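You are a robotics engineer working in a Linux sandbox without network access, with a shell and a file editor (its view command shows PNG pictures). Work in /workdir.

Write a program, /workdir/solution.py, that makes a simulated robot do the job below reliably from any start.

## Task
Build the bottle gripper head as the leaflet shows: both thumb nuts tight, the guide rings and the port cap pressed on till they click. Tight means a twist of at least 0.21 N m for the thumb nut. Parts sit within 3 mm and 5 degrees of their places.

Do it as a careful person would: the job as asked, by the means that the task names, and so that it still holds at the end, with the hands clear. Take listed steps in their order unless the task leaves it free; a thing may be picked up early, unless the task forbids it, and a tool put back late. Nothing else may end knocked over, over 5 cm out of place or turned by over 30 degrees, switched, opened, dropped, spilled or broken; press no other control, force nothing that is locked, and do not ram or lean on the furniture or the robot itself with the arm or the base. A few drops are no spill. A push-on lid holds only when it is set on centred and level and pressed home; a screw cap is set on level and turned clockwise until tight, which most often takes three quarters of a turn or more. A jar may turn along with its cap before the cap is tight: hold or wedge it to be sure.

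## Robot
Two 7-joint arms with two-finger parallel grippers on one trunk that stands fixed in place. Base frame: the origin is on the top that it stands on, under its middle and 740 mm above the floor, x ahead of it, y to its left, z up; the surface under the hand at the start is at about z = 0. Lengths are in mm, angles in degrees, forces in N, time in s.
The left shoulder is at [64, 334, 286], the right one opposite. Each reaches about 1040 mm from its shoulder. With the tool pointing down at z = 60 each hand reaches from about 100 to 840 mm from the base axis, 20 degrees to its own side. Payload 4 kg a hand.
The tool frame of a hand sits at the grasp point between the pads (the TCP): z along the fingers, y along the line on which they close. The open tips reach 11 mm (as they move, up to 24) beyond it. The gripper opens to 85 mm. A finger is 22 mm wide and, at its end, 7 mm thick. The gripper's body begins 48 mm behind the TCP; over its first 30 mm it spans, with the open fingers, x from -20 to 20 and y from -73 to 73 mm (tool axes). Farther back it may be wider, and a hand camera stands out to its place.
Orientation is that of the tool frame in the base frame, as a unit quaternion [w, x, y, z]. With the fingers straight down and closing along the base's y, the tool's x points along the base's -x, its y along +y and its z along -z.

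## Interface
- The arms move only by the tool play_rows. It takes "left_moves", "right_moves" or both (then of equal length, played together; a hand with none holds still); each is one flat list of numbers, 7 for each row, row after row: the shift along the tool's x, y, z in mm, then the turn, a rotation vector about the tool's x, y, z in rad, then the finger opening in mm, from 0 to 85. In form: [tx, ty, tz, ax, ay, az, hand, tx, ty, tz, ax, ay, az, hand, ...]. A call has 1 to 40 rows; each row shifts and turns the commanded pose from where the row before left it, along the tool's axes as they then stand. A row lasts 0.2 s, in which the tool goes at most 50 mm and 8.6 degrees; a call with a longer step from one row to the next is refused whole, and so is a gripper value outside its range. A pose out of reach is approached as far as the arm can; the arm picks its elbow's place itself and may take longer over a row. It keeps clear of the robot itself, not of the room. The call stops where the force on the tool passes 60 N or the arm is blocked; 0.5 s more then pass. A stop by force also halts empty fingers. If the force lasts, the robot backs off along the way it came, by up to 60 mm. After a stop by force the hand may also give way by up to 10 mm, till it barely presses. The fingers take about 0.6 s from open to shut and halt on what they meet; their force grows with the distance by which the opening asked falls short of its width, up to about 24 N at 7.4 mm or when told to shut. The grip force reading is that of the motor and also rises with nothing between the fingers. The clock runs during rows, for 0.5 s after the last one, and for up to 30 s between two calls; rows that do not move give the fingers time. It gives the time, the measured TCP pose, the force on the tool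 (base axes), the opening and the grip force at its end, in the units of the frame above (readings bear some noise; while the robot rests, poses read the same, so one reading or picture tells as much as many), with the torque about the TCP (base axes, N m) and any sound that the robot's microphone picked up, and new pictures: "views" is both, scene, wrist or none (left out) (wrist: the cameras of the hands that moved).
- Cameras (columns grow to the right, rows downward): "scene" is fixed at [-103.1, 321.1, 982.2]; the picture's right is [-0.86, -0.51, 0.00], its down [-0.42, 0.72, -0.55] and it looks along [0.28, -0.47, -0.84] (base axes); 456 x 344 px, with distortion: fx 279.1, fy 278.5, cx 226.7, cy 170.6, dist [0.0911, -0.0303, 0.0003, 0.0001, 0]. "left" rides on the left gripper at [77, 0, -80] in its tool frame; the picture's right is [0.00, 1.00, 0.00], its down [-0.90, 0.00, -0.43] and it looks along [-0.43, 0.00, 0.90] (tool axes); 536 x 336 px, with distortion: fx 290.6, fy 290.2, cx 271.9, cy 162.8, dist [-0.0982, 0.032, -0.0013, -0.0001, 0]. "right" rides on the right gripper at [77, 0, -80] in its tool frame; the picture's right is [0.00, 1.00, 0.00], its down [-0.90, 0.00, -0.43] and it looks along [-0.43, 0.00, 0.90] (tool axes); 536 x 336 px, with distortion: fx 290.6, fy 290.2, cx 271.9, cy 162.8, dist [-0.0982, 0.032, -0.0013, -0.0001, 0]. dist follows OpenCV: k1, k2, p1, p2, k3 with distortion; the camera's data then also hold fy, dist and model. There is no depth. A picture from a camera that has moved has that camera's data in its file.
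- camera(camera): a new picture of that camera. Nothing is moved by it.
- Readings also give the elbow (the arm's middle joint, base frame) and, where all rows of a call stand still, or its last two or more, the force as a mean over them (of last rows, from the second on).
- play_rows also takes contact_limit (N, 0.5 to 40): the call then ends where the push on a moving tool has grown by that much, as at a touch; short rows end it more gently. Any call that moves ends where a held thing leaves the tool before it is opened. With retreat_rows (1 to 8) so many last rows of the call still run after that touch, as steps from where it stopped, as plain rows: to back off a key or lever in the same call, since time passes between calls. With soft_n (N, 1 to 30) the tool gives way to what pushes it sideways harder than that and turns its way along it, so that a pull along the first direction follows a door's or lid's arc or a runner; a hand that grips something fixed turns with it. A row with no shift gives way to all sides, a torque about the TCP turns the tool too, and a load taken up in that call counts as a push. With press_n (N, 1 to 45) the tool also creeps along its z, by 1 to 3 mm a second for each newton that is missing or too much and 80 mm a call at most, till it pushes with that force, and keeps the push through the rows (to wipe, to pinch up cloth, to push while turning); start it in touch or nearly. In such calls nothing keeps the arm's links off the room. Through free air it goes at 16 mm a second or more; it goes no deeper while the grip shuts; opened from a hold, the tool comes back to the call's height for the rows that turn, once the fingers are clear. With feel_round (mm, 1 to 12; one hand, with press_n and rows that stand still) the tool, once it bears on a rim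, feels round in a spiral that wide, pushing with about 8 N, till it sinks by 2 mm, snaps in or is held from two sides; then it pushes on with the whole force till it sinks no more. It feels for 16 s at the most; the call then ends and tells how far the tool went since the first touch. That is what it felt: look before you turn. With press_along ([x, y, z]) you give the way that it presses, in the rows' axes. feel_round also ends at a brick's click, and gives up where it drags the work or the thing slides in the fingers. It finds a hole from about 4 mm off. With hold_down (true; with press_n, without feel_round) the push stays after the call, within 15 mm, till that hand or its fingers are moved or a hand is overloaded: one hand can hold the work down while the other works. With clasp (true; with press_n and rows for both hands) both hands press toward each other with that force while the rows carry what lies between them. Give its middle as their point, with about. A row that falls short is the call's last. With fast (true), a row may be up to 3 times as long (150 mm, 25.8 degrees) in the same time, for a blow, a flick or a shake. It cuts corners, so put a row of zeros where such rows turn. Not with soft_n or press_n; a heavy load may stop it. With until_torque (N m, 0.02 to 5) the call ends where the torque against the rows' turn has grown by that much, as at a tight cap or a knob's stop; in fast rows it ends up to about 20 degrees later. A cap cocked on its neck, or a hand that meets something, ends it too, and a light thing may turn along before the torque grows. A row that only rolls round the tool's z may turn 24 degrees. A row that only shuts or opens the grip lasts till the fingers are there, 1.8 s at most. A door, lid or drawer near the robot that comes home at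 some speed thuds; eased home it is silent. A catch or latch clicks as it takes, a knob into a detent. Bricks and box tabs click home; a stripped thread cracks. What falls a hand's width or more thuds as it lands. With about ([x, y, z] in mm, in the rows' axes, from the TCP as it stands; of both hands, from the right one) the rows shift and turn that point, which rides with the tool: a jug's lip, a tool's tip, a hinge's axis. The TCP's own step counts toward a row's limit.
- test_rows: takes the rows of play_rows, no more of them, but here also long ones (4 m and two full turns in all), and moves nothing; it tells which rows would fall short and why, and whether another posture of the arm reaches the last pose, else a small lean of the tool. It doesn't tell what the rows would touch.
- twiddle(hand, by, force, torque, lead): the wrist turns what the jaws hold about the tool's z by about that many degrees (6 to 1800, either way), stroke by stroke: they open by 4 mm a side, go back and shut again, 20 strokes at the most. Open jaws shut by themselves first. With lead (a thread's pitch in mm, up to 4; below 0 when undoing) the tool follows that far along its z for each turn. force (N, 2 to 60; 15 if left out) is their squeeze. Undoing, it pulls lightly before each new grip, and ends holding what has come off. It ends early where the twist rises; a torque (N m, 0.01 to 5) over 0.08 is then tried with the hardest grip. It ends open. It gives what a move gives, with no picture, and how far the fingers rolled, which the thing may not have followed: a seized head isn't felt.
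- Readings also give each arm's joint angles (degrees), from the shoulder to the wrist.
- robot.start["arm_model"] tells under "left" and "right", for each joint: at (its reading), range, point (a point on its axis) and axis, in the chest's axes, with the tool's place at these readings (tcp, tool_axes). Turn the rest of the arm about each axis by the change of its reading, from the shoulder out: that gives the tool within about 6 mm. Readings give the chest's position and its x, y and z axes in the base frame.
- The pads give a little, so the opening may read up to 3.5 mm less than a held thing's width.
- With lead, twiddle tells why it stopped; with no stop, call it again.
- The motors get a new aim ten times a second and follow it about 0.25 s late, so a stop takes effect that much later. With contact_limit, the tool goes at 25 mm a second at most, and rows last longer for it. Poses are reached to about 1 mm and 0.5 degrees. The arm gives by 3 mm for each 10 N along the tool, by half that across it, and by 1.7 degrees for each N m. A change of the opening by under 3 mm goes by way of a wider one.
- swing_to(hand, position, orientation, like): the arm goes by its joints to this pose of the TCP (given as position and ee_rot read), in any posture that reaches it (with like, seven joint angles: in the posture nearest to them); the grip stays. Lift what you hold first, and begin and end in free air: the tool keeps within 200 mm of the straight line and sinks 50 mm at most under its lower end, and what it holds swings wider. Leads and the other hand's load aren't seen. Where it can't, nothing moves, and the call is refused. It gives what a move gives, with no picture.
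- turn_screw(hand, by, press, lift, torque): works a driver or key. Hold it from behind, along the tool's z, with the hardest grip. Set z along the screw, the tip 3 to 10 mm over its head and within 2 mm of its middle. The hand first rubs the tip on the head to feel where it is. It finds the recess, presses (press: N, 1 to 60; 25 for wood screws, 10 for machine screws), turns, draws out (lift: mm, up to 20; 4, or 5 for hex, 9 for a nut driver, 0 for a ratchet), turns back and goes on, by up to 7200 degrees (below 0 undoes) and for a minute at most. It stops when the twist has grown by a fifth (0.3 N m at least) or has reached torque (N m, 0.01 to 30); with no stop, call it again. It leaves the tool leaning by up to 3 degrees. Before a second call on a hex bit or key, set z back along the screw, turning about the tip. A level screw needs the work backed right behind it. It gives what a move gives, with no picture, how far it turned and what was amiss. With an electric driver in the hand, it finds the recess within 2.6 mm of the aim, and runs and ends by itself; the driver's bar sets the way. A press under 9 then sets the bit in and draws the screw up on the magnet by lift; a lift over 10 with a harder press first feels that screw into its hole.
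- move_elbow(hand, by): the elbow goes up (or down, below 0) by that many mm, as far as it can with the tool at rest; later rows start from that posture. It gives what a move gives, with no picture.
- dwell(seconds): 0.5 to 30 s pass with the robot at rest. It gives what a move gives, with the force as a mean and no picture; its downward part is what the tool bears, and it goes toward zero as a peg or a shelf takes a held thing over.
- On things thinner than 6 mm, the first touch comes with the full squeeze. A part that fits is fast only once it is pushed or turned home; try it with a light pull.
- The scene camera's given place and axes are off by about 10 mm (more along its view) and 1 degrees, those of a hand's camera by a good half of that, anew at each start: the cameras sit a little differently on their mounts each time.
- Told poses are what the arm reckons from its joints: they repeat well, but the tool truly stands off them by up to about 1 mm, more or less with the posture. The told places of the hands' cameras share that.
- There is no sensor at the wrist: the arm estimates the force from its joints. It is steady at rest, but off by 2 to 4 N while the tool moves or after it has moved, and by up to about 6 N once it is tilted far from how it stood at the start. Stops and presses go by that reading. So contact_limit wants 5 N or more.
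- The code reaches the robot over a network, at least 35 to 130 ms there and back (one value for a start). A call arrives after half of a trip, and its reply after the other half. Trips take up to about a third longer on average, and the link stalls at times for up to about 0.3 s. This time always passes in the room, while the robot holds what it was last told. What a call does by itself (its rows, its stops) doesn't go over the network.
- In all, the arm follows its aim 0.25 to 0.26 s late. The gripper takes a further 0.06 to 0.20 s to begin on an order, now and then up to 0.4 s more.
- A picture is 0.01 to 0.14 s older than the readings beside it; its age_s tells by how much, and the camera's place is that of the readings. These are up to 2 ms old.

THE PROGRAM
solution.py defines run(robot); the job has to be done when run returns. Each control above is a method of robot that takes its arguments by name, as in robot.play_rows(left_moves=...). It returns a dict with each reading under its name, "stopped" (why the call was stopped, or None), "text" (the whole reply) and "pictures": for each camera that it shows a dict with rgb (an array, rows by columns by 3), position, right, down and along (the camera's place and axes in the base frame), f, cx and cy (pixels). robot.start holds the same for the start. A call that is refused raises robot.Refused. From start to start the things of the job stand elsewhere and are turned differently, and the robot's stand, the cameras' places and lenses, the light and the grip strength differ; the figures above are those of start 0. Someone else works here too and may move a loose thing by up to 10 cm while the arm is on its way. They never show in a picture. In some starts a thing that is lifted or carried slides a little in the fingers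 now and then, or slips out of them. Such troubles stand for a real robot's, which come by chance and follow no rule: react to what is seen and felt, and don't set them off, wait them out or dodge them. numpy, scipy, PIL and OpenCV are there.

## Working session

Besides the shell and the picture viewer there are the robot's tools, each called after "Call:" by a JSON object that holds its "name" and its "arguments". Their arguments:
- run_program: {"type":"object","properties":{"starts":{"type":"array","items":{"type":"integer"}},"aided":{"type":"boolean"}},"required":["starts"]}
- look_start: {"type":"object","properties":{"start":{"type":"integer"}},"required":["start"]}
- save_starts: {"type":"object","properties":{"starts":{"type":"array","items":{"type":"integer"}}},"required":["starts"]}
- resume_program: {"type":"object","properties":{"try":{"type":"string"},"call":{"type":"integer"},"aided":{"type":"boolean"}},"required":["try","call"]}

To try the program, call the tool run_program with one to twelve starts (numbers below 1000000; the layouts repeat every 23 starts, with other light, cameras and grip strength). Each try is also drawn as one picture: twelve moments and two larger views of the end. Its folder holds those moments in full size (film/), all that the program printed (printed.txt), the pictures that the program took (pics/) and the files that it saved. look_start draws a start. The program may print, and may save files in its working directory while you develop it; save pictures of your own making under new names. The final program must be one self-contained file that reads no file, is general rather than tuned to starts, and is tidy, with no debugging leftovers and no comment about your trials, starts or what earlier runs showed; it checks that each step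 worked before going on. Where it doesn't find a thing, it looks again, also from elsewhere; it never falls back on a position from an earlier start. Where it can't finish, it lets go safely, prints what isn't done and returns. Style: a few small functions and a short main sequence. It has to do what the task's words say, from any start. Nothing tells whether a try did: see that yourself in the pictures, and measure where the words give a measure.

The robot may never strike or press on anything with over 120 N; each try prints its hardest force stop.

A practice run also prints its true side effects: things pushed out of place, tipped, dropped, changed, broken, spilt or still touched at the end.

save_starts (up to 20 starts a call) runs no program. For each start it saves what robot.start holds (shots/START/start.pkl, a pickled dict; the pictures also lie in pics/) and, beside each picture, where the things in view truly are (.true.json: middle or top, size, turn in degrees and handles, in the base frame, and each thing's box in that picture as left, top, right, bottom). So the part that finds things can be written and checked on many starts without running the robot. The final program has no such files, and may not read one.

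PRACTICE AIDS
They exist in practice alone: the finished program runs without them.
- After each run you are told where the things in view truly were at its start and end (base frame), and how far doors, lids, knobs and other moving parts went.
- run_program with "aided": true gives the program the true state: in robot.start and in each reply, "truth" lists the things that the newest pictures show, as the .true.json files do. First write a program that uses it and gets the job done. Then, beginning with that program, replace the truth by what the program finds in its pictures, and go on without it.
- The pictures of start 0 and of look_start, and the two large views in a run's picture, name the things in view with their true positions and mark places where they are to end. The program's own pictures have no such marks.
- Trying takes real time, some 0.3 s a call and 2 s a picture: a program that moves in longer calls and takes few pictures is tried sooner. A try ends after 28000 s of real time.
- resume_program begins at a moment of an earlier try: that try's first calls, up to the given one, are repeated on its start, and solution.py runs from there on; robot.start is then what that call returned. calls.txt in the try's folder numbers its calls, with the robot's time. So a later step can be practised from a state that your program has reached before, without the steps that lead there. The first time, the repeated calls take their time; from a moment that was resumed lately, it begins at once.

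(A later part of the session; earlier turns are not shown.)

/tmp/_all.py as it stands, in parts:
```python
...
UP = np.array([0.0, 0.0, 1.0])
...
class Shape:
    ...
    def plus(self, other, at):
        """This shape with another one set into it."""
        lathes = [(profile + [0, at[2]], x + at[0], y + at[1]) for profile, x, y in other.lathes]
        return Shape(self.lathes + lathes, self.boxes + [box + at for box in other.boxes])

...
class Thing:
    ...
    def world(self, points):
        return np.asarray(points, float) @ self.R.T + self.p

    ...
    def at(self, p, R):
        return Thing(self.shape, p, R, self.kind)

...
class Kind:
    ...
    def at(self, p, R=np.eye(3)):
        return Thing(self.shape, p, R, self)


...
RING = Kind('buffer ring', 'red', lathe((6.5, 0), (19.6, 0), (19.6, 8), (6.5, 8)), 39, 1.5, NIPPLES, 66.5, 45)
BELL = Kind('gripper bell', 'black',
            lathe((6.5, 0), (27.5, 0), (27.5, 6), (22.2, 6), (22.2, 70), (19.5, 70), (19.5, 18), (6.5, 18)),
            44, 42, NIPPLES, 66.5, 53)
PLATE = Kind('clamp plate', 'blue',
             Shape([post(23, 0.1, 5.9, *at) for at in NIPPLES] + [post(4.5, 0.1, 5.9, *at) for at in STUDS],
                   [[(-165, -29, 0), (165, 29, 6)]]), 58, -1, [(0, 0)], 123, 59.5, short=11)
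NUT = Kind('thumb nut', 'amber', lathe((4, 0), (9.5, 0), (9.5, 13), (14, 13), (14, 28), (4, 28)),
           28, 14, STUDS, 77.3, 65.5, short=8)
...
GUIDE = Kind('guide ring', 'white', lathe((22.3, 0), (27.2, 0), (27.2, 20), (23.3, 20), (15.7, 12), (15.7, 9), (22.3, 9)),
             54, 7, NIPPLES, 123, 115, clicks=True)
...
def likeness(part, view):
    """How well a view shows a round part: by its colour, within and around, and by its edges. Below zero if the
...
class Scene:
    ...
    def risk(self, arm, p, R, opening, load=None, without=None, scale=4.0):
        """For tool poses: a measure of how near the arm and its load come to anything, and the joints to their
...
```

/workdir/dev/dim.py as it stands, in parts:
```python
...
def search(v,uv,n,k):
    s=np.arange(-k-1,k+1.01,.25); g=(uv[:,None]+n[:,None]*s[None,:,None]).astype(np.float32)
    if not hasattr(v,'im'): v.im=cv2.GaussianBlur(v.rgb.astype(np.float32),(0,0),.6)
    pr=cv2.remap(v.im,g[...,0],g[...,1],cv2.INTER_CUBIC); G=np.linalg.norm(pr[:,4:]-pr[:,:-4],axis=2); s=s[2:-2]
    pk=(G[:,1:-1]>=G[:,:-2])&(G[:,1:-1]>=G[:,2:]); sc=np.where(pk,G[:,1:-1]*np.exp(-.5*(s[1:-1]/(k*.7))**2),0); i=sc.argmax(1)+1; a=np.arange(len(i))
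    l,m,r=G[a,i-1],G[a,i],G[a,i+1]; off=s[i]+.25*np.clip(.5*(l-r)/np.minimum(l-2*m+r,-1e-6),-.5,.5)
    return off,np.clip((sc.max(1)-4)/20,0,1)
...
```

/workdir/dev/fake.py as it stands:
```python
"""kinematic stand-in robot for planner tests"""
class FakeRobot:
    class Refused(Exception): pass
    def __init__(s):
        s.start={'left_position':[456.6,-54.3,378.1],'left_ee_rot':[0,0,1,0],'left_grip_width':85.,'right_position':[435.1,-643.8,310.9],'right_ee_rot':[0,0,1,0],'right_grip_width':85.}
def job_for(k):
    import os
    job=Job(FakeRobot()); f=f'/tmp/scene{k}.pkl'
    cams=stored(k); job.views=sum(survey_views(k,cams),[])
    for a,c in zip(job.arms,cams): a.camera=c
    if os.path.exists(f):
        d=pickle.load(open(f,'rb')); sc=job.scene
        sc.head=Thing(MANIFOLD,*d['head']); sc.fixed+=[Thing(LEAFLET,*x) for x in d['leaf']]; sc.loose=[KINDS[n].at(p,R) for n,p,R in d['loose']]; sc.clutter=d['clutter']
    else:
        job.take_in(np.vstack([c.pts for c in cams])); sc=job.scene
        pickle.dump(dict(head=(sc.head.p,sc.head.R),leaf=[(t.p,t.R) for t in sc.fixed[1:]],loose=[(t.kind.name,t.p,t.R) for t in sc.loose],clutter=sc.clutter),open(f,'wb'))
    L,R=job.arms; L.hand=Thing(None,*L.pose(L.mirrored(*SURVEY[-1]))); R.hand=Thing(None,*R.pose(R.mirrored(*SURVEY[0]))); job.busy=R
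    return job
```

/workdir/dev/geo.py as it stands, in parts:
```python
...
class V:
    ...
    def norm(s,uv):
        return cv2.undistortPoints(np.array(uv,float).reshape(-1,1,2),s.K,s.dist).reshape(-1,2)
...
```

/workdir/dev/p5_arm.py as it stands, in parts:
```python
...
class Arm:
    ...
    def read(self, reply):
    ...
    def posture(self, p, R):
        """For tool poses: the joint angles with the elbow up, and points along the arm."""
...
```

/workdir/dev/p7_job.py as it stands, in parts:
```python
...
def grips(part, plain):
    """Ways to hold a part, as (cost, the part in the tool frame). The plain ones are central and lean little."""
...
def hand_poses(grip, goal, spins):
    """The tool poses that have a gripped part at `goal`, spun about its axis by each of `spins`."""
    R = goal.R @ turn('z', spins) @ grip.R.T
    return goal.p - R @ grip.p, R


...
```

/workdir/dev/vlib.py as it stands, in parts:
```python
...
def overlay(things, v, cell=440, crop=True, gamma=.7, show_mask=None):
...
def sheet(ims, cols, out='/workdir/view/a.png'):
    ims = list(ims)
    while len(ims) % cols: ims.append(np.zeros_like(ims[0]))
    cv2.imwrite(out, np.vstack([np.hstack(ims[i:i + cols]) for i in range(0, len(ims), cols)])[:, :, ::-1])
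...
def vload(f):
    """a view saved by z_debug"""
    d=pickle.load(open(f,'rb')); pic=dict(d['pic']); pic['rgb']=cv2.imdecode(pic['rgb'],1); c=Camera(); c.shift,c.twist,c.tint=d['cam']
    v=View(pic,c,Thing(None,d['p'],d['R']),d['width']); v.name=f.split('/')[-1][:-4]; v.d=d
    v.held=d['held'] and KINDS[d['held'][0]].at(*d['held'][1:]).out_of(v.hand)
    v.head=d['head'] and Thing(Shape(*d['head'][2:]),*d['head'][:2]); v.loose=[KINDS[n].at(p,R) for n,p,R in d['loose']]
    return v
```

Call:
{"name": "run_program", "arguments": {"starts": [3,1,5,10], "aided": true}}

```text
start 3: the program ran to its end; ended at 866 s after 290 calls; force stops 0; side effects: none; picture: runs/019_start3/film.png
truly, at the start (base frame, mm): buffer ring middle [180.0, 265.0, 4.0], turned 107.0 degrees; gripper bell middle [172.0, -55.0, 35.0], turned -14.0 degrees; rubber liner middle [18.0, -476.0, 26.0], turned -127.0 degrees; buffer ring middle [179.0, 398.0, 4.0], turned 176.0 degrees; gripper bell middle [209.0, 157.0, 35.0], turned -178.0 degrees; rubber liner middle [378.0, -212.0, 26.0], turned -90.0 degrees; buffer ring middle [323.0, -39.0, 4.0], turned 70.0 degrees; gripper bell middle [64.0, 115.0, 35.0], turned 53.0 degrees; rubber liner middle [373.0, -494.0, 26.0], turned 148.0 degrees; clamp plate middle [404.0, 22.0, 17.0], turned -91.0 degrees; guide ring middle [217.0, -579.0, 10.0], turned -96.0 degrees; guide ring middle [257.0, -305.0, 10.0], turned -104.0 degrees; thumb nut middle [192.0, -419.0, 14.0], turned 143.0 degrees; thumb nut middle [304.0, -471.0, 14.0], turned -156.0 degrees; port cap middle [416.0, -347.0, 12.0], turned 169.0 degrees; leaflet middle [555.0, -15.0, 133.0], turned -88.0 degrees
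truly, at the end (base frame, mm): gripper bell middle [265.0, -183.0, 88.0], turned -24.0 degrees; rubber liner middle [18.0, -476.0, 26.0], turned -127.0 degrees; gripper bell middle [265.0, -18.0, 88.0], turned -178.0 degrees; rubber liner middle [378.0, -212.0, 26.0], turned -90.0 degrees; gripper bell middle [265.0, -100.0, 88.0], turned 53.0 degrees; rubber liner middle [373.0, -494.0, 26.0], turned 148.0 degrees; clamp plate middle [266.0, -100.0, 62.0], turned -90.0 degrees; guide ring middle [117.0, -239.0, 10.0], turned -169.0 degrees; guide ring middle [217.0, -579.0, 10.0], turned -96.0 degrees; guide ring middle [257.0, -305.0, 10.0], turned -104.0 degrees; thumb nut middle [265.0, -247.0, 79.0], turned 126.0 degrees; thumb nut middle [265.0, 47.0, 79.0], turned 128.0 degrees; port cap middle [416.0, -347.0, 12.0], turned 169.0 degrees; leaflet middle [555.0, -15.0, 133.0], turned -88.0 degrees
Stopped: a thumb nut does not get tight. Not fitted: thumb nut, rubber liner, rubber liner, rubber liner, guide ring, guide ring, guide ring, port cap
sim 866 s, real 1355 s, cpu 41 s, calls 290

start 1: the program ran to its end; ended at 862 s after 341 calls; force stops 0; side effects: none; picture: runs/019_start1/film.png
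truly, at the start (base frame, mm): buffer ring middle [11.0, 143.0, 4.0], turned -76.0 degrees; gripper bell middle [175.0, 398.0, 35.0], turned -120.0 degrees; rubber liner middle [351.0, -102.0, 26.0], turned 60.0 degrees; buffer ring middle [168.0, 255.0, 4.0], turned 65.0 degrees; gripper bell middle [265.0, 418.0, 35.0], turned 95.0 degrees; rubber liner middle [456.0, -261.0, 26.0], turned 157.0 degrees; buffer ring middle [310.0, 569.0, 4.0], turned 140.0 degrees; gripper bell middle [132.0, 507.0, 35.0], turned -93.0 degrees; rubber liner middle [213.0, -193.0, 26.0], turned -65.0 degrees; clamp plate middle [344.0, 159.0, 17.0], turned -89.0 degrees; guide ring middle [20.0, -157.0, 10.0], turned 68.0 degrees; guide ring middle [323.0, -181.0, 10.0], turned 71.0 degrees; guide ring middle [343.0, -439.0, 10.0], turned 4.0 degrees; thumb nut middle [93.0, -50.0, 14.0], turned -88.0 degrees; thumb nut middle [113.0, -131.0, 14.0], turned -74.0 degrees; port cap middle [410.0, -155.0, 12.0], turned 101.0 degrees
truly, at the end (base frame, mm): gripper bell middle [215.0, -32.0, 88.0], turned 160.0 degrees; rubber liner middle [215.0, 133.0, 97.0], turned 60.0 degrees; gripper bell middle [215.0, 50.0, 88.0], turned 25.0 degrees; rubber liner middle [216.0, 50.0, 97.0], turned 160.0 degrees; gripper bell middle [215.0, 133.0, 88.0], turned 153.0 degrees; rubber liner middle [214.0, -33.0, 97.0], turned -66.0 degrees; clamp plate middle [215.0, 50.0, 62.0], turned -90.0 degrees; guide ring middle [20.0, -157.0, 10.0], turned 68.0 degrees; guide ring middle [215.0, 50.0, 125.0], turned 154.0 degrees; thumb nut middle [215.0, -97.0, 79.0], turned -137.0 degrees; thumb nut middle [215.0, 197.0, 79.0], turned -79.0 degrees; leaflet middle [526.0, 128.0, 133.0], turned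 -98.0 degrees
Trying again: a guide ring is no longer where it was seen.
Trying again: a guide ring is no longer where it was seen.
Trying again: no guide ring is within reach.
Trying again: no guide ring is within reach.
Trying again: no guide ring is within reach.
Trying again: no guide ring is within reach.
Trying again: no guide ring is within reach.
Trying again: no guide ring is within reach.
Stopped: a guide ring could not be fitted. Not fitted: guide ring, guide ring, port cap
sim 862 s, real 1347 s, cpu 49 s, calls 341

start 5: the program ran to its end; ended at 1070 s after 437 calls; force stops 0; side effects: none; picture: runs/019_start5/film.png
truly, at the start (base frame, mm): buffer ring middle [214.0, 464.0, 4.0], turned -81.0 degrees; gripper bell middle [-5.0, 426.0, 35.0], turned -56.0 degrees; rubber liner middle [323.0, -119.0, 26.0], turned 161.0 degrees; buffer ring middle [302.0, 603.0, 4.0], turned -7.0 degrees; gripper bell middle [380.0, 592.0, 35.0], turned -172.0 degrees; rubber liner middle [56.0, -193.0, 26.0], turned 42.0 degrees; buffer ring middle [188.0, 597.0, 4.0], turned 41.0 degrees; gripper bell middle [290.0, 769.0, 35.0], turned -156.0 degrees; rubber liner middle [216.0, -86.0, 26.0], turned -28.0 degrees; clamp plate middle [340.0, 380.0, 17.0], turned -90.0 degrees; guide ring middle [353.0, 99.0, 10.0], turned 8.0 degrees; guide ring middle [263.0, -238.0, 10.0], turned -170.0 degrees; guide ring middle [41.0, 183.0, 10.0], turned -49.0 degrees; thumb nut middle [297.0, 1.0, 14.0], turned 160.0 degrees; thumb nut middle [45.0, -106.0, 14.0], turned 38.0 degrees; port cap middle [251.0, -151.0, 12.0], turned -16.0 degrees
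truly, at the end (base frame, mm): gripper bell middle [215.0, 168.0, 88.0], turned 154.0 degrees; rubber liner middle [323.0, -119.0, 26.0], turned 161.0 degrees; gripper bell middle [215.0, 250.0, 88.0], turned 148.0 degrees; rubber liner middle [56.0, -193.0, 26.0], turned 42.0 degrees; rubber liner middle [216.0, -86.0, 26.0], turned -28.0 degrees; clamp plate middle [215.0, 251.0, 62.0], turned -90.0 degrees; guide ring middle [353.0, 99.0, 10.0], turned 8.0 degrees; guide ring middle [263.0, -238.0, 10.0], turned -170.0 degrees; guide ring middle [41.0, 183.0, 10.0], turned -49.0 degrees; thumb nut middle [215.0, 397.0, 79.0], turned 4.0 degrees; thumb nut middle [215.0, 103.0, 79.0], turned 55.0 degrees; port cap middle [251.0, -151.0, 12.0], turned -16.0 degrees; leaflet middle [536.0, 328.0, 133.0], turned -90.0 degrees
Stopped: a thumb nut does not get tight. Not fitted: thumb nut, rubber liner, rubber liner, rubber liner, guide ring, guide ring, guide ring, port cap
sim 1070 s, real 1733 s, cpu 44 s, calls 437

start 10: the program ran to its end; ended at 162 s after 77 calls; force stops 0; side effects: none; picture: runs/019_start10/film.png
truly, at the start (base frame, mm): buffer ring middle [166.0, 329.0, 4.0], turned 172.0 degrees; rubber liner middle [169.0, -393.0, 26.0], turned 94.0 degrees; buffer ring middle [129.0, 18.0, 4.0], turned -172.0 degrees; gripper bell middle [289.0, 143.0, 35.0], turned 94.0 degrees; rubber liner middle [190.0, -480.0, 26.0], turned -57.0 degrees; buffer ring middle [444.0, 267.0, 4.0], turned -3.0 degrees; gripper bell middle [321.0, 360.0, 35.0], turned -21.0 degrees; rubber liner middle [329.0, -296.0, 26.0], turned 87.0 degrees; clamp plate middle [390.0, 24.0, 17.0], turned -90.0 degrees; guide ring middle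 [135.0, -216.0, 10.0], turned 121.0 degrees; guide ring middle [318.0, -414.0, 10.0], turned 174.0 degrees; guide ring middle [232.0, -606.0, 10.0], turned 148.0 degrees; thumb nut middle [235.0, -303.0, 14.0], turned -65.0 degrees; thumb nut middle [201.0, -53.0, 14.0], turned -170.0 degrees; port cap middle [317.0, -47.0, 12.0], turned 114.0 degrees; leaflet middle [563.0, -190.0, 133.0], turned -83.0 degrees
truly, at the end (base frame, mm): buffer ring middle [265.0, -17.0, 49.0], turned -89.0 degrees; gripper bell middle [138.0, 206.0, 35.0], turned 178.0 degrees; rubber liner middle [169.0, -393.0, 26.0], turned 94.0 degrees; buffer ring middle [181.0, 95.0, 4.0], turned -172.0 degrees; gripper bell middle [289.0, 143.0, 35.0], turned 94.0 degrees; rubber liner middle [190.0, -480.0, 26.0], turned -57.0 degrees; buffer ring middle [265.0, -100.0, 49.0], turned -142.0 degrees; gripper bell middle [321.0, 360.0, 35.0], turned -21.0 degrees; rubber liner middle [329.0, -296.0, 26.0], turned 87.0 degrees; clamp plate middle [390.0, 24.0, 17.0], turned -90.0 degrees; guide ring middle [135.0, -216.0, 10.0], turned 121.0 degrees; guide ring middle [318.0, -414.0, 10.0], turned 174.0 degrees; guide ring middle [232.0, -606.0, 10.0], turned 148.0 degrees; thumb nut middle [235.0, -303.0, 14.0], turned -65.0 degrees; thumb nut middle [201.0, -53.0, 14.0], turned -170.0 degrees; port cap middle [317.0, -47.0, 12.0], turned 114.0 degrees
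Trying again: the fingers did not get a buffer ring.
Trying again: a buffer ring is no longer where it was seen.
Trying again: no buffer ring is within reach.
Trying again: no buffer ring is within reach.
Trying again: no buffer ring is within reach.
Trying again: no buffer ring is within reach.
Trying again: no buffer ring is within reach.
Trying again: no buffer ring is within reach.
Stopped: a buffer ring could not be fitted. Not fitted: buffer ring, gripper bell, gripper bell, gripper bell, clamp plate, thumb nut, thumb nut, rubber liner, rubber liner, rubber liner, guide ring, guide ring, guide ring, port cap
sim 162 s, real 255 s, cpu 34 s, calls 77
```

```bash
cd /workdir && grep -n "MOUNT\|TIGHTEN\|TROUBLE" runs/019_start3/log.txt | cut -c1-120; awk '/TIGHTEN/{n++} n>=1' runs/019_start3/log.txt | grep "until_torque\|TIGHTEN\|fit in tighten" | cut -c1-260 | awk '{$3="";$4="";print}' | sed 's/{.until_torque.: 0.3}//' | cut -c1-200
```

```text
39:  60.1 MOUNT (buffer ring, [ 0  0 45])
66: 115.0 MOUNT (buffer ring, [-82.5   0.   45. ])
92: 139.4 MOUNT (buffer ring, [82.5  0.  45. ])
119: 169.6 MOUNT (gripper bell, [ 0  0 53])
145: 192.9 MOUNT (gripper bell, [-82.5   0.   53. ])
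171: 214.7 MOUNT (gripper bell, [82.5  0.  53. ])
197: 235.6 MOUNT (clamp plate, [ 0.   0.  59.5])
223: 258.1 MOUNT (thumb nut, [-147.     0.    65.5])
249: 283.3 TIGHTEN ([-147.     0.    65.5])
292: 466.9 MOUNT (thumb nut, [147.    0.   65.5])
323: 516.2 TIGHTEN ([147.    0.   65.5])
398: 866.4 TROUBLE in tighten a thumb nut does not get tight
399: 866.4 TROUBLE in mount a thumb nut does not get tight
283.3 TIGHTEN   65.5])
292.9 fit   <thumb nut [265.4 46.5 73.5] [0. 0. 0.]> moved [-1. 0.9 0. ] [0. 0. 0.] share 0.77
306.3 #165   40  [264.9 47. 110.5] [96. -0. -0.2] w 27.2 F [ 0.4 -4. -1. ] Tz -0.04 j3 -22
326.9 #169   40  [264.7 46.9 110.6] [95.9 -0.2 0. ] w 28.1 F [ 2. -3.9 1.7] Tz -0.08 j3 -22
347.5 #173   40  [264.9 47.4 107.2] [96.3 -0.2 0. ] w 27.6 F [ 4.2 -2.7 -1.7] Tz 0.0 j3 -22
368.1 #177   40  [265. 46.5 108.9] [96. -0.2 0. ] w 27.2 F [ 4.4 -5.8 1.8] Tz -0.01 j3 -22
388.8 #181   40  [264.8 47.1 105.2] [96.2 0.1 -0.2] w 28.1 F [ 7.2 -4.5 -2. ] Tz -0.1 j3 -19
409.4 #185   40  [265. 46.4 107.1] [96.1 0.1 -0.1] w 27.2 F [ 5.7 -9.9 8.4] Tz -0.06 j3 -19
430.0 #189   40  [264.8 47.3 103.1] [96.5 0.2 -0.1] w 27.2 F [ 8.8 -8.4 -0.5] Tz -0.09 j3 -19
449.3 #193   40  [289.2 44.4 106. ] [150.2 -2.7 -1.2] w 0.0 F [ 4.2 -1.6 -1. ] Tz -0.07 j3 -32 STOP stopped in row 35 (right hand): the held thing left the tool; the commanded pose is now the measured
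464.2 #197   40  [264.1 47.6 103.9] [-38.6 0. -0.1] w 27.2 F [ 2. -1.6 -0.2] Tz -0.2 j3 -74 STOP stopped in row 14 (right hand): the torque grew by the amount asked; the commanded pose is now the meas
516.2 TIGHTEN   65.5])
517.9 fit   <thumb nut [ 264.5 -248. 73.5] [0. 0. 0.]> moved [-0.1 0.4 0. ] [0. 0. 0.] share 0.75
532.1 #223   40  [ 264.8 -247.3 111. ] [-40. 0.3 -0.1] w 27.6 F [0. 3.4 0.1] Tz 0.08 j3 -42
552.7 #227   40  [ 265.1 -247.7 109.6] [-40.5 0.1 0.1] w 27.6 F [2.7 0.5 0.2] Tz 0.05 j3 -43
573.7 #231   40  [ 265.4 -247.8 108.6] [-40.2 -0. 0.1] w 27.2 F [1.3 1.6 0.9] Tz 0.02 j3 -43
593.7 #235   40  [ 265. -247.4 108. ] [-40.1 -0. 0. ] w 28.1 F [2.7 1.2 1.2] Tz 0.02 j3 -43
613.7 #239   40  [ 265.1 -247.5 107. ] [-40.1 -0.1 0.3] w 27.2 F [2.2 1.3 2.3] Tz 0.14 j3 -42
634.1 #243   40  [ 264.5 -247. 105.3] [-39.9 0.3 -0. ] w 27.6 F [ 0.9 1.2 -0.1] Tz -0.05 j3 -43
654.2 #247   40  [ 264.2 -246.8 104.4] [-39.7 -0. 0.1] w 28.1 F [1.5 3. 0.9] Tz 0.39 j3 -44
676.8 #251   40  [ 264.5 -247.2 104.5] [-39.6 -0.2 0.3] w 27.6 F [-0.2 2.2 -0.9] Tz 0.39 j3 -43
696.8 #255   40  [ 264.8 -247.2 103.9] [-39. 0. 0.3] w 27.6 F [ 0.4 2.3 -0.4] Tz 0.43 j3 -43
717.8 #259   40  [ 265.6 -247.7 104.4] [-38.9 -0.4 -0. ] w 27.6 F [0.3 0.5 0.2] Tz 0.5 j3 -44
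738.5 #263   40  [ 264.4 -247. 104.2] [-38.9 -0.3 -0.1] w 27.6 F [1.7 2.3 1.3] Tz 0.47 j3 -44
756.9 #267   40  [ 265.1 -247.8 104. ] [110.1 -0.3 -0.1] w 27.6 F [ 1.8 -1.1 -1.4] Tz -0.14 j3 -12 STOP stopped in row 23 (left hand): the torque grew by the amount asked; the commanded pose is now th
774.0 #271   40  [ 263.9 -246.6 103.7] [-38.9 -0.3 0.2] w 27.2 F [0. 1.7 0.2] Tz 0.68 j3 -44
794.0 #275   40  [ 265.1 -247.2 104. ] [-39. 0.1 0.1] w 27.2 F [-0.4 1.6 -0.3] Tz 0.49 j3 -44
814.1 #279   40  [ 264.8 -247.3 104.6] [-39.2 -0.3 0.2] w 27.2 F [1.2 3.4 0.1] Tz 0.44 j3 -44
834.7 #283   40  [ 265.1 -247.7 103.6] [-39.4 -0.1 -0.1] w 27.2 F [ 1. 1.1 -0.6] Tz 0.43 j3 -44
854.9 #287   40  [ 264.8 -247.1 104.3] [-39.2 -0.7 0.1] w 27.2 F [0. 1.8 1.3] Tz 0.36 j3 -44
```

```bash
cd /workdir && tail -32 runs/019_start10/log.txt | head -20 | cut -c1-200; grep -n "TROUBLE in confirm" -B6 runs/019_start1/log.txt | cut -c1-200
```

```text
 136.4 PICK (<buffer ring [165.8 329.6   0. ] [0. 0. 0.]>, right, <buffer ring [ 6.7  0.  26.6] [180. -22. 180.]>)
 136.4    route -> ([ 74.5 381.2  96.2 135.3   7.    0. ], [ 74.5 381.2 190.  135.3   0.    0. ], [ 70.7 676.9 190.   99.3   0.    0. ], [ 70.7 676.9  97.1  99.3  22.    0. ], [ 70.7 676.9  97.1  99.3
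 140.8    #63 r play_ 14  [170.1 329.   97.1] [169.9  22.   -0.3] w 85.1 F [ 0.6  0.9 -0.4] Tz 0.01 j3 -34  
 140.8    picture v021 #64 pick
 140.8    look -> view cpu 0.2
 140.8    fit in confirm <buffer ring [165.8 329.6   0. ] [0. 0. 0.]> moved [ 0.8 -0.4  0. ] [0. 0. 0.] share 0.96
 140.8    confirm -> <buffer ring [166.6 329.2   0. ] [0. 0. 0.]> cpu 0.2
 142.7    #65 r play_ 3  [170.2 328.9  96.9] [169.9  22.   -0.3] w 49.3 F [ 0.5  0.5 -0.2] Tz 0.01 j3 -34  
 145.5    #66 r play_ 1 {'contact_limit': 10} [170.3 328.8  62.6] [170.   22.1   0.3] w 49.3 F [-2.2  1.5 -0.4] Tz 0.01 j3 -34  
 147.5    #67 r play_ 1 {'contact_limit': 8} [169.5 328.7  26.2] [170.   22.1   0.3] w 49.3 F [-2.  -0.6 -0.2] Tz -0.03 j3 -33  
 148.9    #68 r play_ 3  [169.7 328.7  26.2] [170.1  21.6   0. ] w 38.1 F [-2.   1.3 -0.8] Tz 0.03 j3 -33  
 150.2    #69 r play_ 3  [169.9 327.9  97.4] [170.1  22.4  -0.1] w 38.1 F [-1.4  0.5 -0.9] Tz 0.05 j3 -35  
 150.2 INSERT (right, [-82.5   0.   45. ])
 150.2    route -> ([ 70.5 675.7  97.4  99.6  22.4  -0.1], [ 70.5 675.7 190.   99.6   0.   -0.1], [ 64.6 476.1 190.  205.5   0.    0. ], [ 64.6 476.1 147.7 205.5  21.6   0. ], [ 64.6 476.1 147.7 205.5
 154.8    #70 r play_ 20  [264.9 -13.7 147.8] [-90.1  21.8  -0.2] w 38.1 F [-1.2  2.2  0.5] Tz 0.03 j3 -47  
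 154.8    picture v022 #71 insert
 154.8    fit in check_grip <buffer ring [264.8 -16.9 121.6] [99.8  0.2  0.2]> moved [ 1.   0.3 -0.1] [0.2 0.1 0. ] share 0.95
 154.8    fit in measure_head <thing [ 264.7 -100.     0. ] [-90.   0.   0.]> moved [-0.6  0.1  0. ] [0. 0. 0.] share 0.67
 155.8    #72 r play_ 1  [264.4 -13.9 122.3] [-90.2  21.5   0.4] w 38.1 F [-1.4  2.1  2.1] Tz 0.14 j3 -46  
 156.6    #73 r play_ 1  [264.7 -13.2  97.1] [-89.6  21.7  -0.1] w 38.1 F [-1.4  2.9  2.3] Tz 0.08 j3 -44  
465- 815.2 PICK (<guide ring [ 323.  -179.7    0. ] [0. 0. 0.]>, left, <guide ring [ 0.   0.  27.7] [180.   0. 180.]>)
466- 815.2    route -> ([-66.9 392.9 218.4 317.   -0.3   0.1], [-66.9 430.  218.4 317.   -0.3   0.1], [-62.7 430.  190.  312.7   0.    0. ], [-62.7 573.6  97.7 312.7  -0.    0. ], [-62.7 573.6  97.7 3
467- 819.0    #321 l play_ 6  [ 323.9 -179.    97.9] [-109.8   -0.4    0. ] w 85.0 F [-1.6  0.6 -2.1] Tz -0.06 j3 23  
468- 819.0    picture v043 #322 pick
469- 819.0    look -> view cpu 0.1
470- 819.0    fit in confirm <guide ring [ 323.  -179.7    0. ] [0. 0. 0.]> moved [0.6 0.1 0. ] [0. 0. 0.] share 0.83
471: 819.0 TROUBLE in confirm a guide ring is no longer where it was seen
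--
474- 819.0 PICK (<guide ring [  20.1 -155.3    0. ] [0. 0. 0.]>, left, <guide ring [ 0.   0.  27.7] [180.   0. 180.]>)
475- 819.0    route -> ([-62.8 574.8  97.9 313.   -0.4   0. ], [-62.8 430.  190.  313.   -0.    0. ], [-94.7 430.  190.  264.7   0.    0. ], [-94.7 486.9  97.7 264.7  -0.    0. ], [-94.7 486.9  97.7 2
476- 824.0    #323 l play_ 18  [  19.7 -154.7   97.7] [169.8  -0.1   0.1] w 85.0 F [-0.4  0.6 -0.2] Tz -0.01 j3 5  
477- 824.0    picture v044 #324 pick
478- 824.0    look -> view cpu 0.0
479- 824.0    fit in confirm <guide ring [  20.1 -155.3    0. ] [0. 0. 0.]> moved [ 0.2 -0.6  0. ] [0. 0. 0.] share 0.81
480: 824.0 TROUBLE in confirm a guide ring is no longer where it was seen
```

```bash
cd /workdir && sed -n '270,292p' runs/019_start3/log.txt | cut -c1-250; grep "TROUBLE in pick the fing" -B9 -A12 runs/019_start10/log.txt | cut -c1-180; cat > /tmp/a.py <<'E'
exec(open('dev/vlib.py').read())
ims=[]
for f in ['runs/019_start1/v043.pkl','runs/019_start1/v044.pkl']:
    v=vload(f)
    b=min([p for p in v.loose if p.kind is GUIDE],key=lambda p:np.linalg.norm(p.p-v.hand.p))
    print(f,b.p,v.hand.p,likeness(b,v),v.camera.tint)
    ims.append(overlay([b],v,crop=False,cell=536,show_mask='white'))
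    ims.append(overlay([b],v,crop=False,cell=536,gamma=1))
sheet(ims,2)
E
python3 /tmp/a.py
```

```text
 369.9    #178 r play_ 3  [265.   46.4 108.9] [96. -0.  0.] w 40.4 F [ 0.3 -0.9 -1. ] Tz -0.01 j3 -22  
 378.6    #179 r play_ 40  [261.2  50.3 106.1] [48.2 -0.   0.5] w 40.4 F [ 0.7 -0.5 -1.1] Tz -0.02 j3 -87  
 380.1    #180 r play_ 3  [264.6  47.2 106.6] [47.8 -0.  -0.1] w 28.1 F [ 6.3 -6.2  0.2] Tz -0.12 j3 -87  
 388.8    #181 r play_ 40 {'until_torque': 0.3} [264.8  47.1 105.2] [96.2  0.1 -0.2] w 28.1 F [ 7.2 -4.5 -2. ] Tz -0.1 j3 -19  
 390.8    #182 r play_ 3  [264.9  47.1 105.2] [96.2  0.1 -0.2] w 40.0 F [ 0.6 -1.  -1.3] Tz -0.02 j3 -18  
 399.4    #183 r play_ 40  [260.5  50.9 108.5] [48.4 -0.3  0.5] w 40.0 F [ 1.2 -0.9 -1. ] Tz -0.08 j3 -88  
 400.8    #184 r play_ 3  [264.7  47.5 108.7] [48.2 -0.3 -0.1] w 27.6 F [ 8.5 -6.8  2.6] Tz -0.1 j3 -87  
 409.4    #185 r play_ 40 {'until_torque': 0.3} [265.   46.4 107.1] [96.1  0.1 -0.1] w 27.2 F [ 5.7 -9.9  8.4] Tz -0.06 j3 -19  
 411.2    #186 r play_ 3  [265.1  46.4 107. ] [96.1  0.2 -0.1] w 40.4 F [-0.7 -0.8  0.1] Tz -0.06 j3 -19  
 419.8    #187 r play_ 40  [259.7  51.3 103.4] [47.8 -0.2  0.7] w 40.8 F [ 1.7 -2.9 -1.5] Tz -0.11 j3 -87  
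 421.4    #188 r play_ 3  [265.   47.6 104.1] [47.5 -0.1 -0.3] w 27.2 F [ 9.8 -9.3  3. ] Tz -0.1 j3 -87  
 430.0    #189 r play_ 40 {'until_torque': 0.3} [264.8  47.3 103.1] [96.5  0.2 -0.1] w 27.2 F [ 8.8 -8.4 -0.5] Tz -0.09 j3 -19  
 431.8    #190 r play_ 3  [264.8  47.3 103. ] [96.5  0.2 -0.1] w 40.4 F [ 0.4 -2.5 -1. ] Tz -0.13 j3 -19  
 440.4    #191 r play_ 40  [258.8  50.1 105. ] [48.2 -0.4  0.7] w 40.8 F [ 1.8 -3.9 -0.8] Tz -0.06 j3 -87  
 441.8    #192 r play_ 3  [264.4  46.9 105.7] [47.8  0.1 -0. ] w 27.2 F [10.7 -9.7  3.9] Tz -0.02 j3 -87  
 449.3    #193 r play_ 40 {'until_torque': 0.3} [289.2  44.4 106. ] [150.2  -2.7  -1.2] w 0.0 F [ 4.2 -1.6 -1. ] Tz -0.07 j3 -32 STOP stopped in row 35 (right hand): the held thing left the tool; the commanded pose is now the measured one
 450.9    #194 r play_ 3  [288.6  44.7 106.3] [150.   -2.3  -0.8] w 40.0 F [-1.1 -2.5 -1.4] Tz -0.08 j3 -32  
 458.1    #195 r play_ 33  [264.2  46.6 104.9] [48.3  0.5  0.2] w 40.0 F [-0.3  0.1 -1.8] Tz -0.01 j3 -88  
 459.7    #196 r play_ 3  [264.4  46.5 104.8] [48.4  0.4  0.1] w 27.6 F [ 1.  -1.1 -1.1] Tz 0.02 j3 -87  
 464.2    #197 r play_ 40 {'until_torque': 0.3} [264.1  47.6 103.9] [-38.6   0.   -0.1] w 27.2 F [ 2.  -1.6 -0.2] Tz -0.2 j3 -74 STOP stopped in row 14 (right hand): the torque grew by the amount asked; the commanded pose is now the measured one
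 465.6    #198 r play_ 3  [264.1  47.6 103.9] [-38.5   0.   -0.1] w 40.4 F [ 2.1 -1.7 -1. ] Tz -0.14 j3 -74  
 466.9    #199 r play_ 3  [264.2  47.7 174.6] [-38.5  -0.1  -0.1] w 40.4 F [ 2.3 -1.6 -3.8] Tz -0.15 j3 -80  
 466.9 MOUNT (thumb nut, [147.    0.   65.5])
  92.9    look -> view cpu 0.2
  92.9    fit in confirm <buffer ring [130.   17.9   0. ] [0. 0. 0.]> moved [-0.6  0.5  0. ] [0. 0. 0.] share 0.80
  92.9    confirm -> <buffer ring [129.4  18.4   0. ] [0. 0. 0.]> cpu 0.2
  94.9    #40 r play_ 3  [129.6  17.4  96.2] [-140.     6.7   -0.1] w 49.3 F [-1.5  1.4  0.7] Tz -0.03 j3 -40  
  96.9    #41 r play_ 1 {'contact_limit': 10} [129.   17.   60.4] [-139.6    7.4   -0.2] w 49.3 F [-1.5  1.4  0.8] Tz 0.04 j3 -36  
  98.9    #42 r play_ 1 {'contact_limit': 8} [129.   18.1  25.6] [-140.     7.     0.4] w 49.3 F [-3.1  1.5  2.6] Tz 0.05 j3 -33  
 100.5    #43 r play_ 3  [128.5  18.5  26.7] [-140.4    7.     0.4] w 0.0 F [-0.4  0.6 -0.4] Tz 0.03 j3 -33  
 102.4    #44 r play_ 3  [128.5  18.5  26.6] [-140.4    7.     0.4] w 48.8 F [-0.1  0.9  0.4] Tz 0.04 j3 -33  
 103.8    #45 r play_ 3  [129.2  17.7  95.3] [-139.9    6.9   -0.1] w 48.8 F [-0.9  0.6 -1.2] Tz 0.03 j3 -40  
 103.8 TROUBLE in pick the fingers did not get a buffer ring
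 103.8    plan -> (<buffer ring [443.7 268.3   0. ] [0. 0. 0.]>, right, <buffer ring [-3.8  0.  25.6] [180.   7. 180.]>, None) cpu 1.3
 103.8 PICK (<buffer ring [443.7 268.3   0. ] [0. 0. 0.]>, right, <buffer ring [-3.8  0.  25.6] [180.   7. 180.]>)
 103.8    route -> ([ 75.2 384.1  95.3 144.9   6.9  -0.1], [ 75.2 384.1 190.  144.9   0.   -0.1], [ 56.6 674.6 190.  193.4  -0.    0. ], [ 56.6 674.6  95.9 193.4  -7.    0. ], [ 56
 109.2    #46 r play_ 15  [443.7 269.5  96.5] [-109.8   -7.1   -0.1] w 85.1 F [-0.7  2.1 -1.3] Tz 0.01 j3 -40  
 109.2    picture v018 #47 pick
 109.2    look -> view cpu 0.1
 109.2    fit in confirm <buffer ring [443.7 268.3   0. ] [0. 0. 0.]> moved [ 0.1 -0.2  0. ] [0. 0. 0.] share 0.83
 109.2    confirm -> <buffer ring [443.8 268.1   0. ] [0. 0. 0.]> cpu 0.1
 111.0    #48 r play_ 3  [443.5 269.4  96.3] [-109.8   -7.1   -0.2] w 49.3 F [-1.6  2.6 -1.5] Tz -0.04 j3 -40  
 113.2    #49 r play_ 1 {'contact_limit': 10} [444.1 268.8  60.5] [-110.2   -6.8    0.3] w 49.3 F [-1.4  1.8 -0.1] Tz 0.04 j3 -41  
 115.2    #50 r play_ 1 {'contact_limit': 8} [444.  268.5  25.2] [-109.8   -6.9   -0.2] w 49.3 F [-3.2  1.9  0.7] Tz -0.07 j3 -40  
 116.8    #51 r play_ 3  [444.3 268.7  25.5] [-109.8   -7.    -0.1] w 38.1 F [-2.  1.  0.] Tz -0.12 j3 -40  
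runs/019_start1/v043.pkl [ 323.01 -179.72    0.  ] [ 323.9 -179.    97.9] 0.0 [140.96 119.54  95.23]
runs/019_start1/v044.pkl [  20.11 -155.29    0.  ] [  19.7 -154.7   97.7] 0.0 [140.96 119.54  95.23]
```

View /workdir/view/a.png

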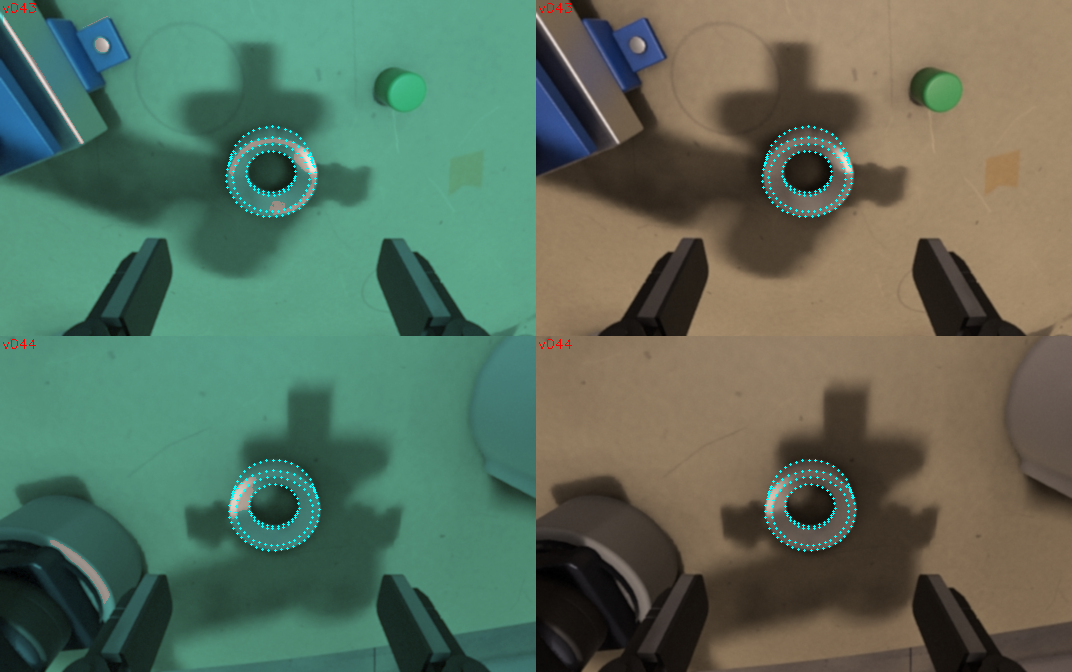

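```bash
cd /workdir && ls runs/ | tr '\n' ' '; grep -rh -i "twiddle\|rolled" runs/01[0-7]*/printed.txt runs/01[0-7]*/calls.txt | cut -c1-600 | head -12; grep -rh "joints allow\|changed by as much" runs/*/printed.txt | cut -c1-400 | head -5; head -c 1200 runs/019_start3/calls.txt
```

```text
002_start1 004_start3 005_start3 006_start18 006_start3 006_start8 007_start0 007_start1 007_start10 007_start11 007_start2 007_start4 007_start5 007_start6 007_start7 007_start9 008_start12 008_start13 008_start14 008_start15 008_start16 008_start17 008_start19 008_start20 008_start21 008_start22 009_start3 010_start3 011_start3 012_start3 013_start3 014_start3 015_start3 016_start3 017_start8 018_start1 018_start3 019_start1 019_start10 019_start3 019_start5     >> ['fingers rolled: 960.0', 'strokes: 6']
{'stopped': None, 't': 262.1, 'fingers rolled': 960.0, 'strokes': 6}
    >> ['fingers rolled: 900.0', 'strokes: 6']
{'stopped': None, 't': 334.0, 'fingers rolled': 900.0, 'strokes': 6}
    >> ['fingers rolled: 218.0', 'strokes: 4', 'stopped: the twist at the wrist rose to the torque asked for']
{'stopped': 'the twist at the wrist rose to the torque asked for', 't': 370.8, 'fingers rolled': 218.0, 'strokes': 4}
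142 262.1 s twiddle
144 334.0 s twiddle
146 370.8 s twiddle
142 262.1 s twiddle
144 334.0 s twiddle
146 370.8 s twiddle
right joints allow a turn about the tool's z of: [360.0, -40.0]
left joints allow a turn about the tool's z of: [90.0, -280.0]
left joints allow a turn about the tool's z of: [70.0, -300.0]
left joints allow a turn about the tool's z of: [80.0, -360.0]
left joints allow a turn about the tool's z of: [80.0, -340.0]
1 1.0 s play_rows
2 2.2 s play_rows
3 7.7 s swing_to
4 15.9 s swing_to
5 16.7 s play_rows
6 16.8 s camera
7 19.0 s play_rows
8 19.1 s camera
9 22.1 s play_rows
10 22.2 s camera
11 24.2 s play_rows
12 25.1 s play_rows
13 25.1 s camera
14 27.8 s play_rows
15 27.9 s camera
16 31.7 s play_rows
17 31.8 s camera
18 34.5 s play_rows
19 34.6 s camera
20 37.2 s play_rows
21 37.3 s camera
22 39.3 s play_rows
23 39.4 s camera
24 42.1 s play_rows
25 42.2 s camera
26 44.9 s play_rows
27 45.0 s camera
28 48.9 s play_rows
29 49.0 s camera
30 52.3 s play_rows
31 52.4 s camera
32 54.6 s play_rows
33 54.7 s camera
34 57.7 s play_rows
35 57.8 s camera
36 60.1 s play_rows
37 60.2 s camera
38 92.6 s play_rows
39 94.2 s play_rows
40 94.2 s camera
41 96.5 s play_rows
42 98.4 s play_rows
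43 100.4 s play_rows
44 101.8 s play_rows
45 103.0 s play_rows
46 107.2 s play_rows
47 107.3 s camera
48 108.2 s play_rows
49 109.0 s play_rows
50 109.8 s play_rows
51 112.2 s play_rows
52 113.6 s play_rows
53 115.0 s play_rows
54 120.5 s play_rows
55 120.6 s camera
56 122.4 s play_rows
57 124.4 s play_rows
58 126.4 s play_rows
59 127.8 s play_rows
60 129.0 s play_rows
61 131.8 s play_rows
62 131.9 s camera
63 132.8 s pla
```

```bash
cd /workdir && grep -h -B3 -A1 "fingers rolled: " runs/01[0-7]*/printed.txt | cut -c1-330 | head -30; cat > /tmp/t1.py <<'E'
exec(open('dev/vlib.py').read()); exec(open('dev/fake.py').read())
for k in range(23):
    job=job_for(k); sc=job.scene
    for kind in (RING,BELL,PLATE):
        for s in kind.seats: sc.head.shape=sc.head.shape.plus(kind.shape,s)
    sc.loose=[p for p in sc.loose if p.kind not in (RING,BELL,PLATE)]
    out=[]
    for seat in NUT.seats:
        nut=NUT.at(sc.head.world(seat)); grip=grips(nut,True)[0][1]; spins=np.arange(0,360,10)
        p,R=hand_poses(grip,nut,spins)
        for arm in job.arms:
            r=sc.risk(arm,p+UP,R,40)
            j=arm.posture(p,R)[0]
            out.append('%s %2d/%2d b%3.0f'%(arm.side[0],np.isfinite(r).sum(),(r<8).sum(),j[0,3]))
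        out.append(str(nut.p[:2].round()))
    print(k,' | '.join(out))
E
python3 /tmp/t1.py
```

```text
tw t 262.1 p [ 264.9 -246.7  108.6] hpr [-59.7   0.3  -0.3] w 41.6 gf 0.1 F [-0.2 -1.  -1.9] T [0.13, -0.06, -0.22] 
    >> ['fingers rolled: 960.0', 'strokes: 6']
{'stopped': None, 't': 262.1, 'fingers rolled': 960.0, 'strokes': 6}
[([265.0, -247.0, 83.0], -11.0)]
tw t 334.0 p [ 264.8 -247.2  106.1] hpr [-60.3  -0.7   0. ] w 41.6 gf 0.0 F [ 0.7  0.  -3.3] T [-0.05, 0.05, -0.04] 
    >> ['fingers rolled: 900.0', 'strokes: 6']
{'stopped': None, 't': 334.0, 'fingers rolled': 900.0, 'strokes': 6}
[([265.0, -247.0, 80.0], 165.0)]
tw t 370.8 p [ 265.2 -247.2  105.2] hpr [137.    0.8   0.2] w 41.6 gf 0.0 F [-1.3 -1.2 -1.8] T [0.15, -0.29, -0.05] STOP
    >> ['fingers rolled: 218.0', 'strokes: 4', 'stopped: the twist at the wrist rose to the torque asked for']
{'stopped': 'the twist at the wrist rose to the torque asked for', 't': 370.8, 'fingers rolled': 218.0, 'strokes': 4}
0 l 34/34 b105 | r 34/34 b122 | [267. -53.] | l 34/34 b 24 | r  0/ 0 b145 | [ 267. -347.]
1 l  0/ 0 b145 | r 34/34 b 81 | [216. 198.] | l 34/34 b102 | r 34/34 b133 | [216. -96.]
2 l 34/34 b 87 | r 34/34 b135 | [ 265. -152.] | l  0/ 0 b  0 | r 34/34 b140 | [ 265. -446.]
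3 l 34/34 b121 | r 34/34 b106 | [266.  47.] | l 34/34 b 64 | r 34/34 b143 | [ 265. -247.]
4 l  0/ 0 b145 | r 34/34 b 24 | [265. 347.] | l 34/34 b122 | r 34/34 b105 | [265.  53.]
5 l  0/ 0 b151 | r  0/ 0 b  0 | [215. 397.] | l 34/34 b134 | r 34/34 b101 | [215. 103.]
6 l 34/34 b 87 | r 34/34 b135 | [ 266. -153.] | l  0/ 0 b  0 | r 34/34 b140 | [ 266. -447.]
7 l 34/34 b 76 | r 34/34 b 65 | [548.  36.] | l 34/34 b121 | r 34/34 b110 | [254.  35.]
8 l 34/34 b110 | r 34/34 b121 | [253. -35.] | l 34/34 b 65 | r 34/34 b 76 | [547. -34.]
9 l  0/ 0 b145 | r 34/34 b 24 | [265. 347.] | l 34/34 b122 | r 34/34 b106 | [264.  53.]
10 l 34/34 b121 | r 34/34 b106 | [266.  47.] | l 34/34 b 64 | r 34/34 b143 | [ 266. -247.]
11 l 34/34 b133 | r 34/34 b102 | [215.  97.] | l 34/34 b 81 | r  0/ 0 b145 | [ 215. -197.]
12 l 34/34 b121 | r 34/34 b106 | [265.  48.] | l 34/34 b 64 | r 34/34 b143 | [ 266. -246.]
13 l 34/34 b143 | r 34/34 b 64 | [264. 247.] | l 34/34 b107 | r 34/34 b121 | [264. -47.]
14 l 34/34 b106 | r 34/34 b122 | [266. -52.] | l 34/34 b 25 | r  0/ 0 b145 | [ 266. -346.]
15 l 34/34 b106 | r 34/34 b122 | [265. -53.] | l 34/34 b 25 | r  0/ 0 b145 | [ 265. -347.]
16 l 34/34 b 87 | r 34/34 b135 | [ 265. -153.] | l  0/ 0 b  0 | r 34/34 b140 | [ 265. -447.]
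17 l 34/34 b134 | r 34/34 b 88 | [265. 147.] | l 34/34 b 88 | r 34/34 b134 | [ 265. -147.]
18 l  0/ 0 b145 | r 34/34 b 24 | [266. 346.] | l 34/34 b122 | r 34/34 b105 | [266.  52.]
19 l  0/ 0 b145 | r 34/34 b 24 | [264. 347.] | l 34/34 b122 | r 34/34 b106 | [264.  53.]
20 l  0/ 0 b145 | r 34/34 b 81 | [216. 196.] | l 34/34 b101 | r 34/34 b133 | [215. -98.]
21 l  0/ 0 b145 | r 34/34 b 25 | [265. 346.] | l 34/34 b122 | r 34/34 b106 | [266.  52.]
22 l 34/34 b130 | r 34/34 b114 | [165.  47.] | l  4/ 4 b 71 | r  0/ 0 b156 | [ 165. -247.]
```

```bash
cd /workdir && for s in 3 1 5; do echo start $s; python3 - <<E
import re
L=open('runs/019_start$s/log.txt').read().split('\n')
for i,l in enumerate(L):
    if 'TIGHTEN' in l: print(); print(l[:60])
    if 'until_torque' in l:
        t=[float(re.search(r'Tz (\S+)',x).group(1)) for x in (L[i-1],l,L[i+1])]
        n=re.search(r'play_ (\d+)',l).group(1)
        print('%s:%.2f/%.2f/%.2f%s'%(n,*t,'*'+re.search(r'row (\d+)',l).group(1) if 'STOP' in l else ''),end='  ')
print()
E
done
```

```text
start 3

 283.3 TIGHTEN ([-147.     0.    65.5])
40:-0.14/-0.04/-0.09  40:-0.21/-0.08/-0.12  40:-0.08/0.00/-0.03  40:-0.14/-0.01/-0.01  40:-0.12/-0.10/-0.02  40:-0.10/-0.06/-0.06  40:-0.10/-0.09/-0.13  40:-0.02/-0.07/-0.08*35  40:0.02/-0.20/-0.14*14  
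 516.2 TIGHTEN ([147.    0.   65.5])
40:0.06/0.08/0.02  40:0.13/0.05/0.06  40:0.08/0.02/0.19  40:0.03/0.02/0.01  40:-0.02/0.14/0.10  40:-0.03/-0.05/0.02  40:0.10/0.39/0.06  40:0.13/0.39/0.08  40:-0.09/0.43/-0.10  40:-0.05/0.50/0.01  40:-0.10/0.47/0.05  40:0.20/-0.14/0.09*23  40:0.00/0.68/0.16  40:0.18/0.49/0.03  40:-0.01/0.44/0.01  40:-0.21/0.43/0.09  40:0.09/0.36/0.04  
start 1

 288.4 TIGHTEN ([-147.     0.    65.5])
40:-0.07/-0.13/-0.17  40:-0.11/-0.03/0.02  40:-0.22/0.00/-0.11  40:-0.21/-0.11/-0.06  40:-0.27/-0.10/-0.11  40:-0.05/-0.20/-0.20  40:-0.04/-0.01/-0.01*5  40:-0.18/-0.30/-0.14*40  
 469.7 TIGHTEN ([147.    0.   65.5])
40:-0.10/-0.09/-0.25  40:-0.05/-0.26/-0.25  40:-0.17/-0.23/-0.22  40:-0.25/-0.16/-0.15  40:-0.24/-0.06/-0.08  40:-0.18/-0.18/-0.13*22  40:-0.15/-0.21/-0.18  40:0.00/-0.20/-0.16*23  40:-0.16/0.39/-0.14  40:0.01/0.37/-0.02  40:0.16/0.21/-0.11  40:-0.22/0.22/-0.13  40:-0.09/-0.73/-0.27*21  40:-0.19/-0.24/-0.02*24  
start 5

 305.4 TIGHTEN ([-147.     0.    65.5])
9:0.02/-0.03/-0.09  9:-0.10/-0.04/-0.03  9:0.00/-0.03/-0.09  9:-0.11/-0.03/-0.08  9:-0.12/0.00/-0.14  9:-0.08/-0.05/-0.08  9:-0.11/-0.15/-0.10  9:-0.12/-0.02/-0.05  9:-0.10/-0.16/-0.08  9:-0.01/-0.22/-0.19  9:-0.14/-0.07/0.01  9:-0.22/0.01/0.01  9:-0.04/-0.01/-0.10  9:-0.06/-0.05/-0.08  9:-0.13/-0.13/-0.12  9:-0.14/-0.02/-0.09  9:-0.07/-0.09/-0.10  9:-0.03/-0.05/-0.05  9:-0.14/-0.04/0.01  9:-0.15/-0.07/-0.13  9:-0.10/-0.10/-0.13  9:-0.19/-0.07/-0.09  9:0.00/-0.10/-0.12  9:-0.12/0.04/-0.08  9:-0.10/-0.10/-0.02  9:-0.02/-0.05/-0.01  9:-0.11/-0.02/-0.04  9:-0.21/-0.13/-0.10  9:-0.10/-0.08/-0.03  9:-0.04/-0.07/-0.08  9:-0.01/-0.06/-0.10  9:-0.15/0.03/-0.04  9:-0.02/-0.01/0.04  9:-0.16/0.00/-0.12  9:-0.13/0.18/-0.13  9:-0.03/0.28/-0.07  9:-0.14/0.14/-0.06  9:0.06/0.28/-0.10  9:-0.07/0.38/0.01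  9:-0.19/0.09/-0.15  9:-0.07/0.32/-0.01  9:0.00/0.33/-0.04  9:-0.18/-0.28/-0.16*3  9:-0.25/0.28/-0.06  9:0.07/-0.13/-0.02*6  9:-0.27/-0.13/-0.05*6  
 721.5 TIGHTEN ([147.    0.   65.5])
40:0.14/0.24/0.14  40:0.09/0.12/0.04  40:-0.02/0.12/0.20  40:0.03/0.16/0.15  40:0.17/0.17/0.13  40:0.13/0.15/0.13  40:0.11/0.10/-0.05  40:0.17/0.51/0.09  40:0.01/0.16/0.18*3  40:-0.01/0.43/0.06  40:0.22/0.39/0.01  40:-0.04/0.50/0.07  40:0.12/0.47/0.11  40:-0.06/0.58/0.11  40:-0.08/0.53/0.11  40:-0.02/0.54/0.10  40:-0.08/0.66/0.22  
```

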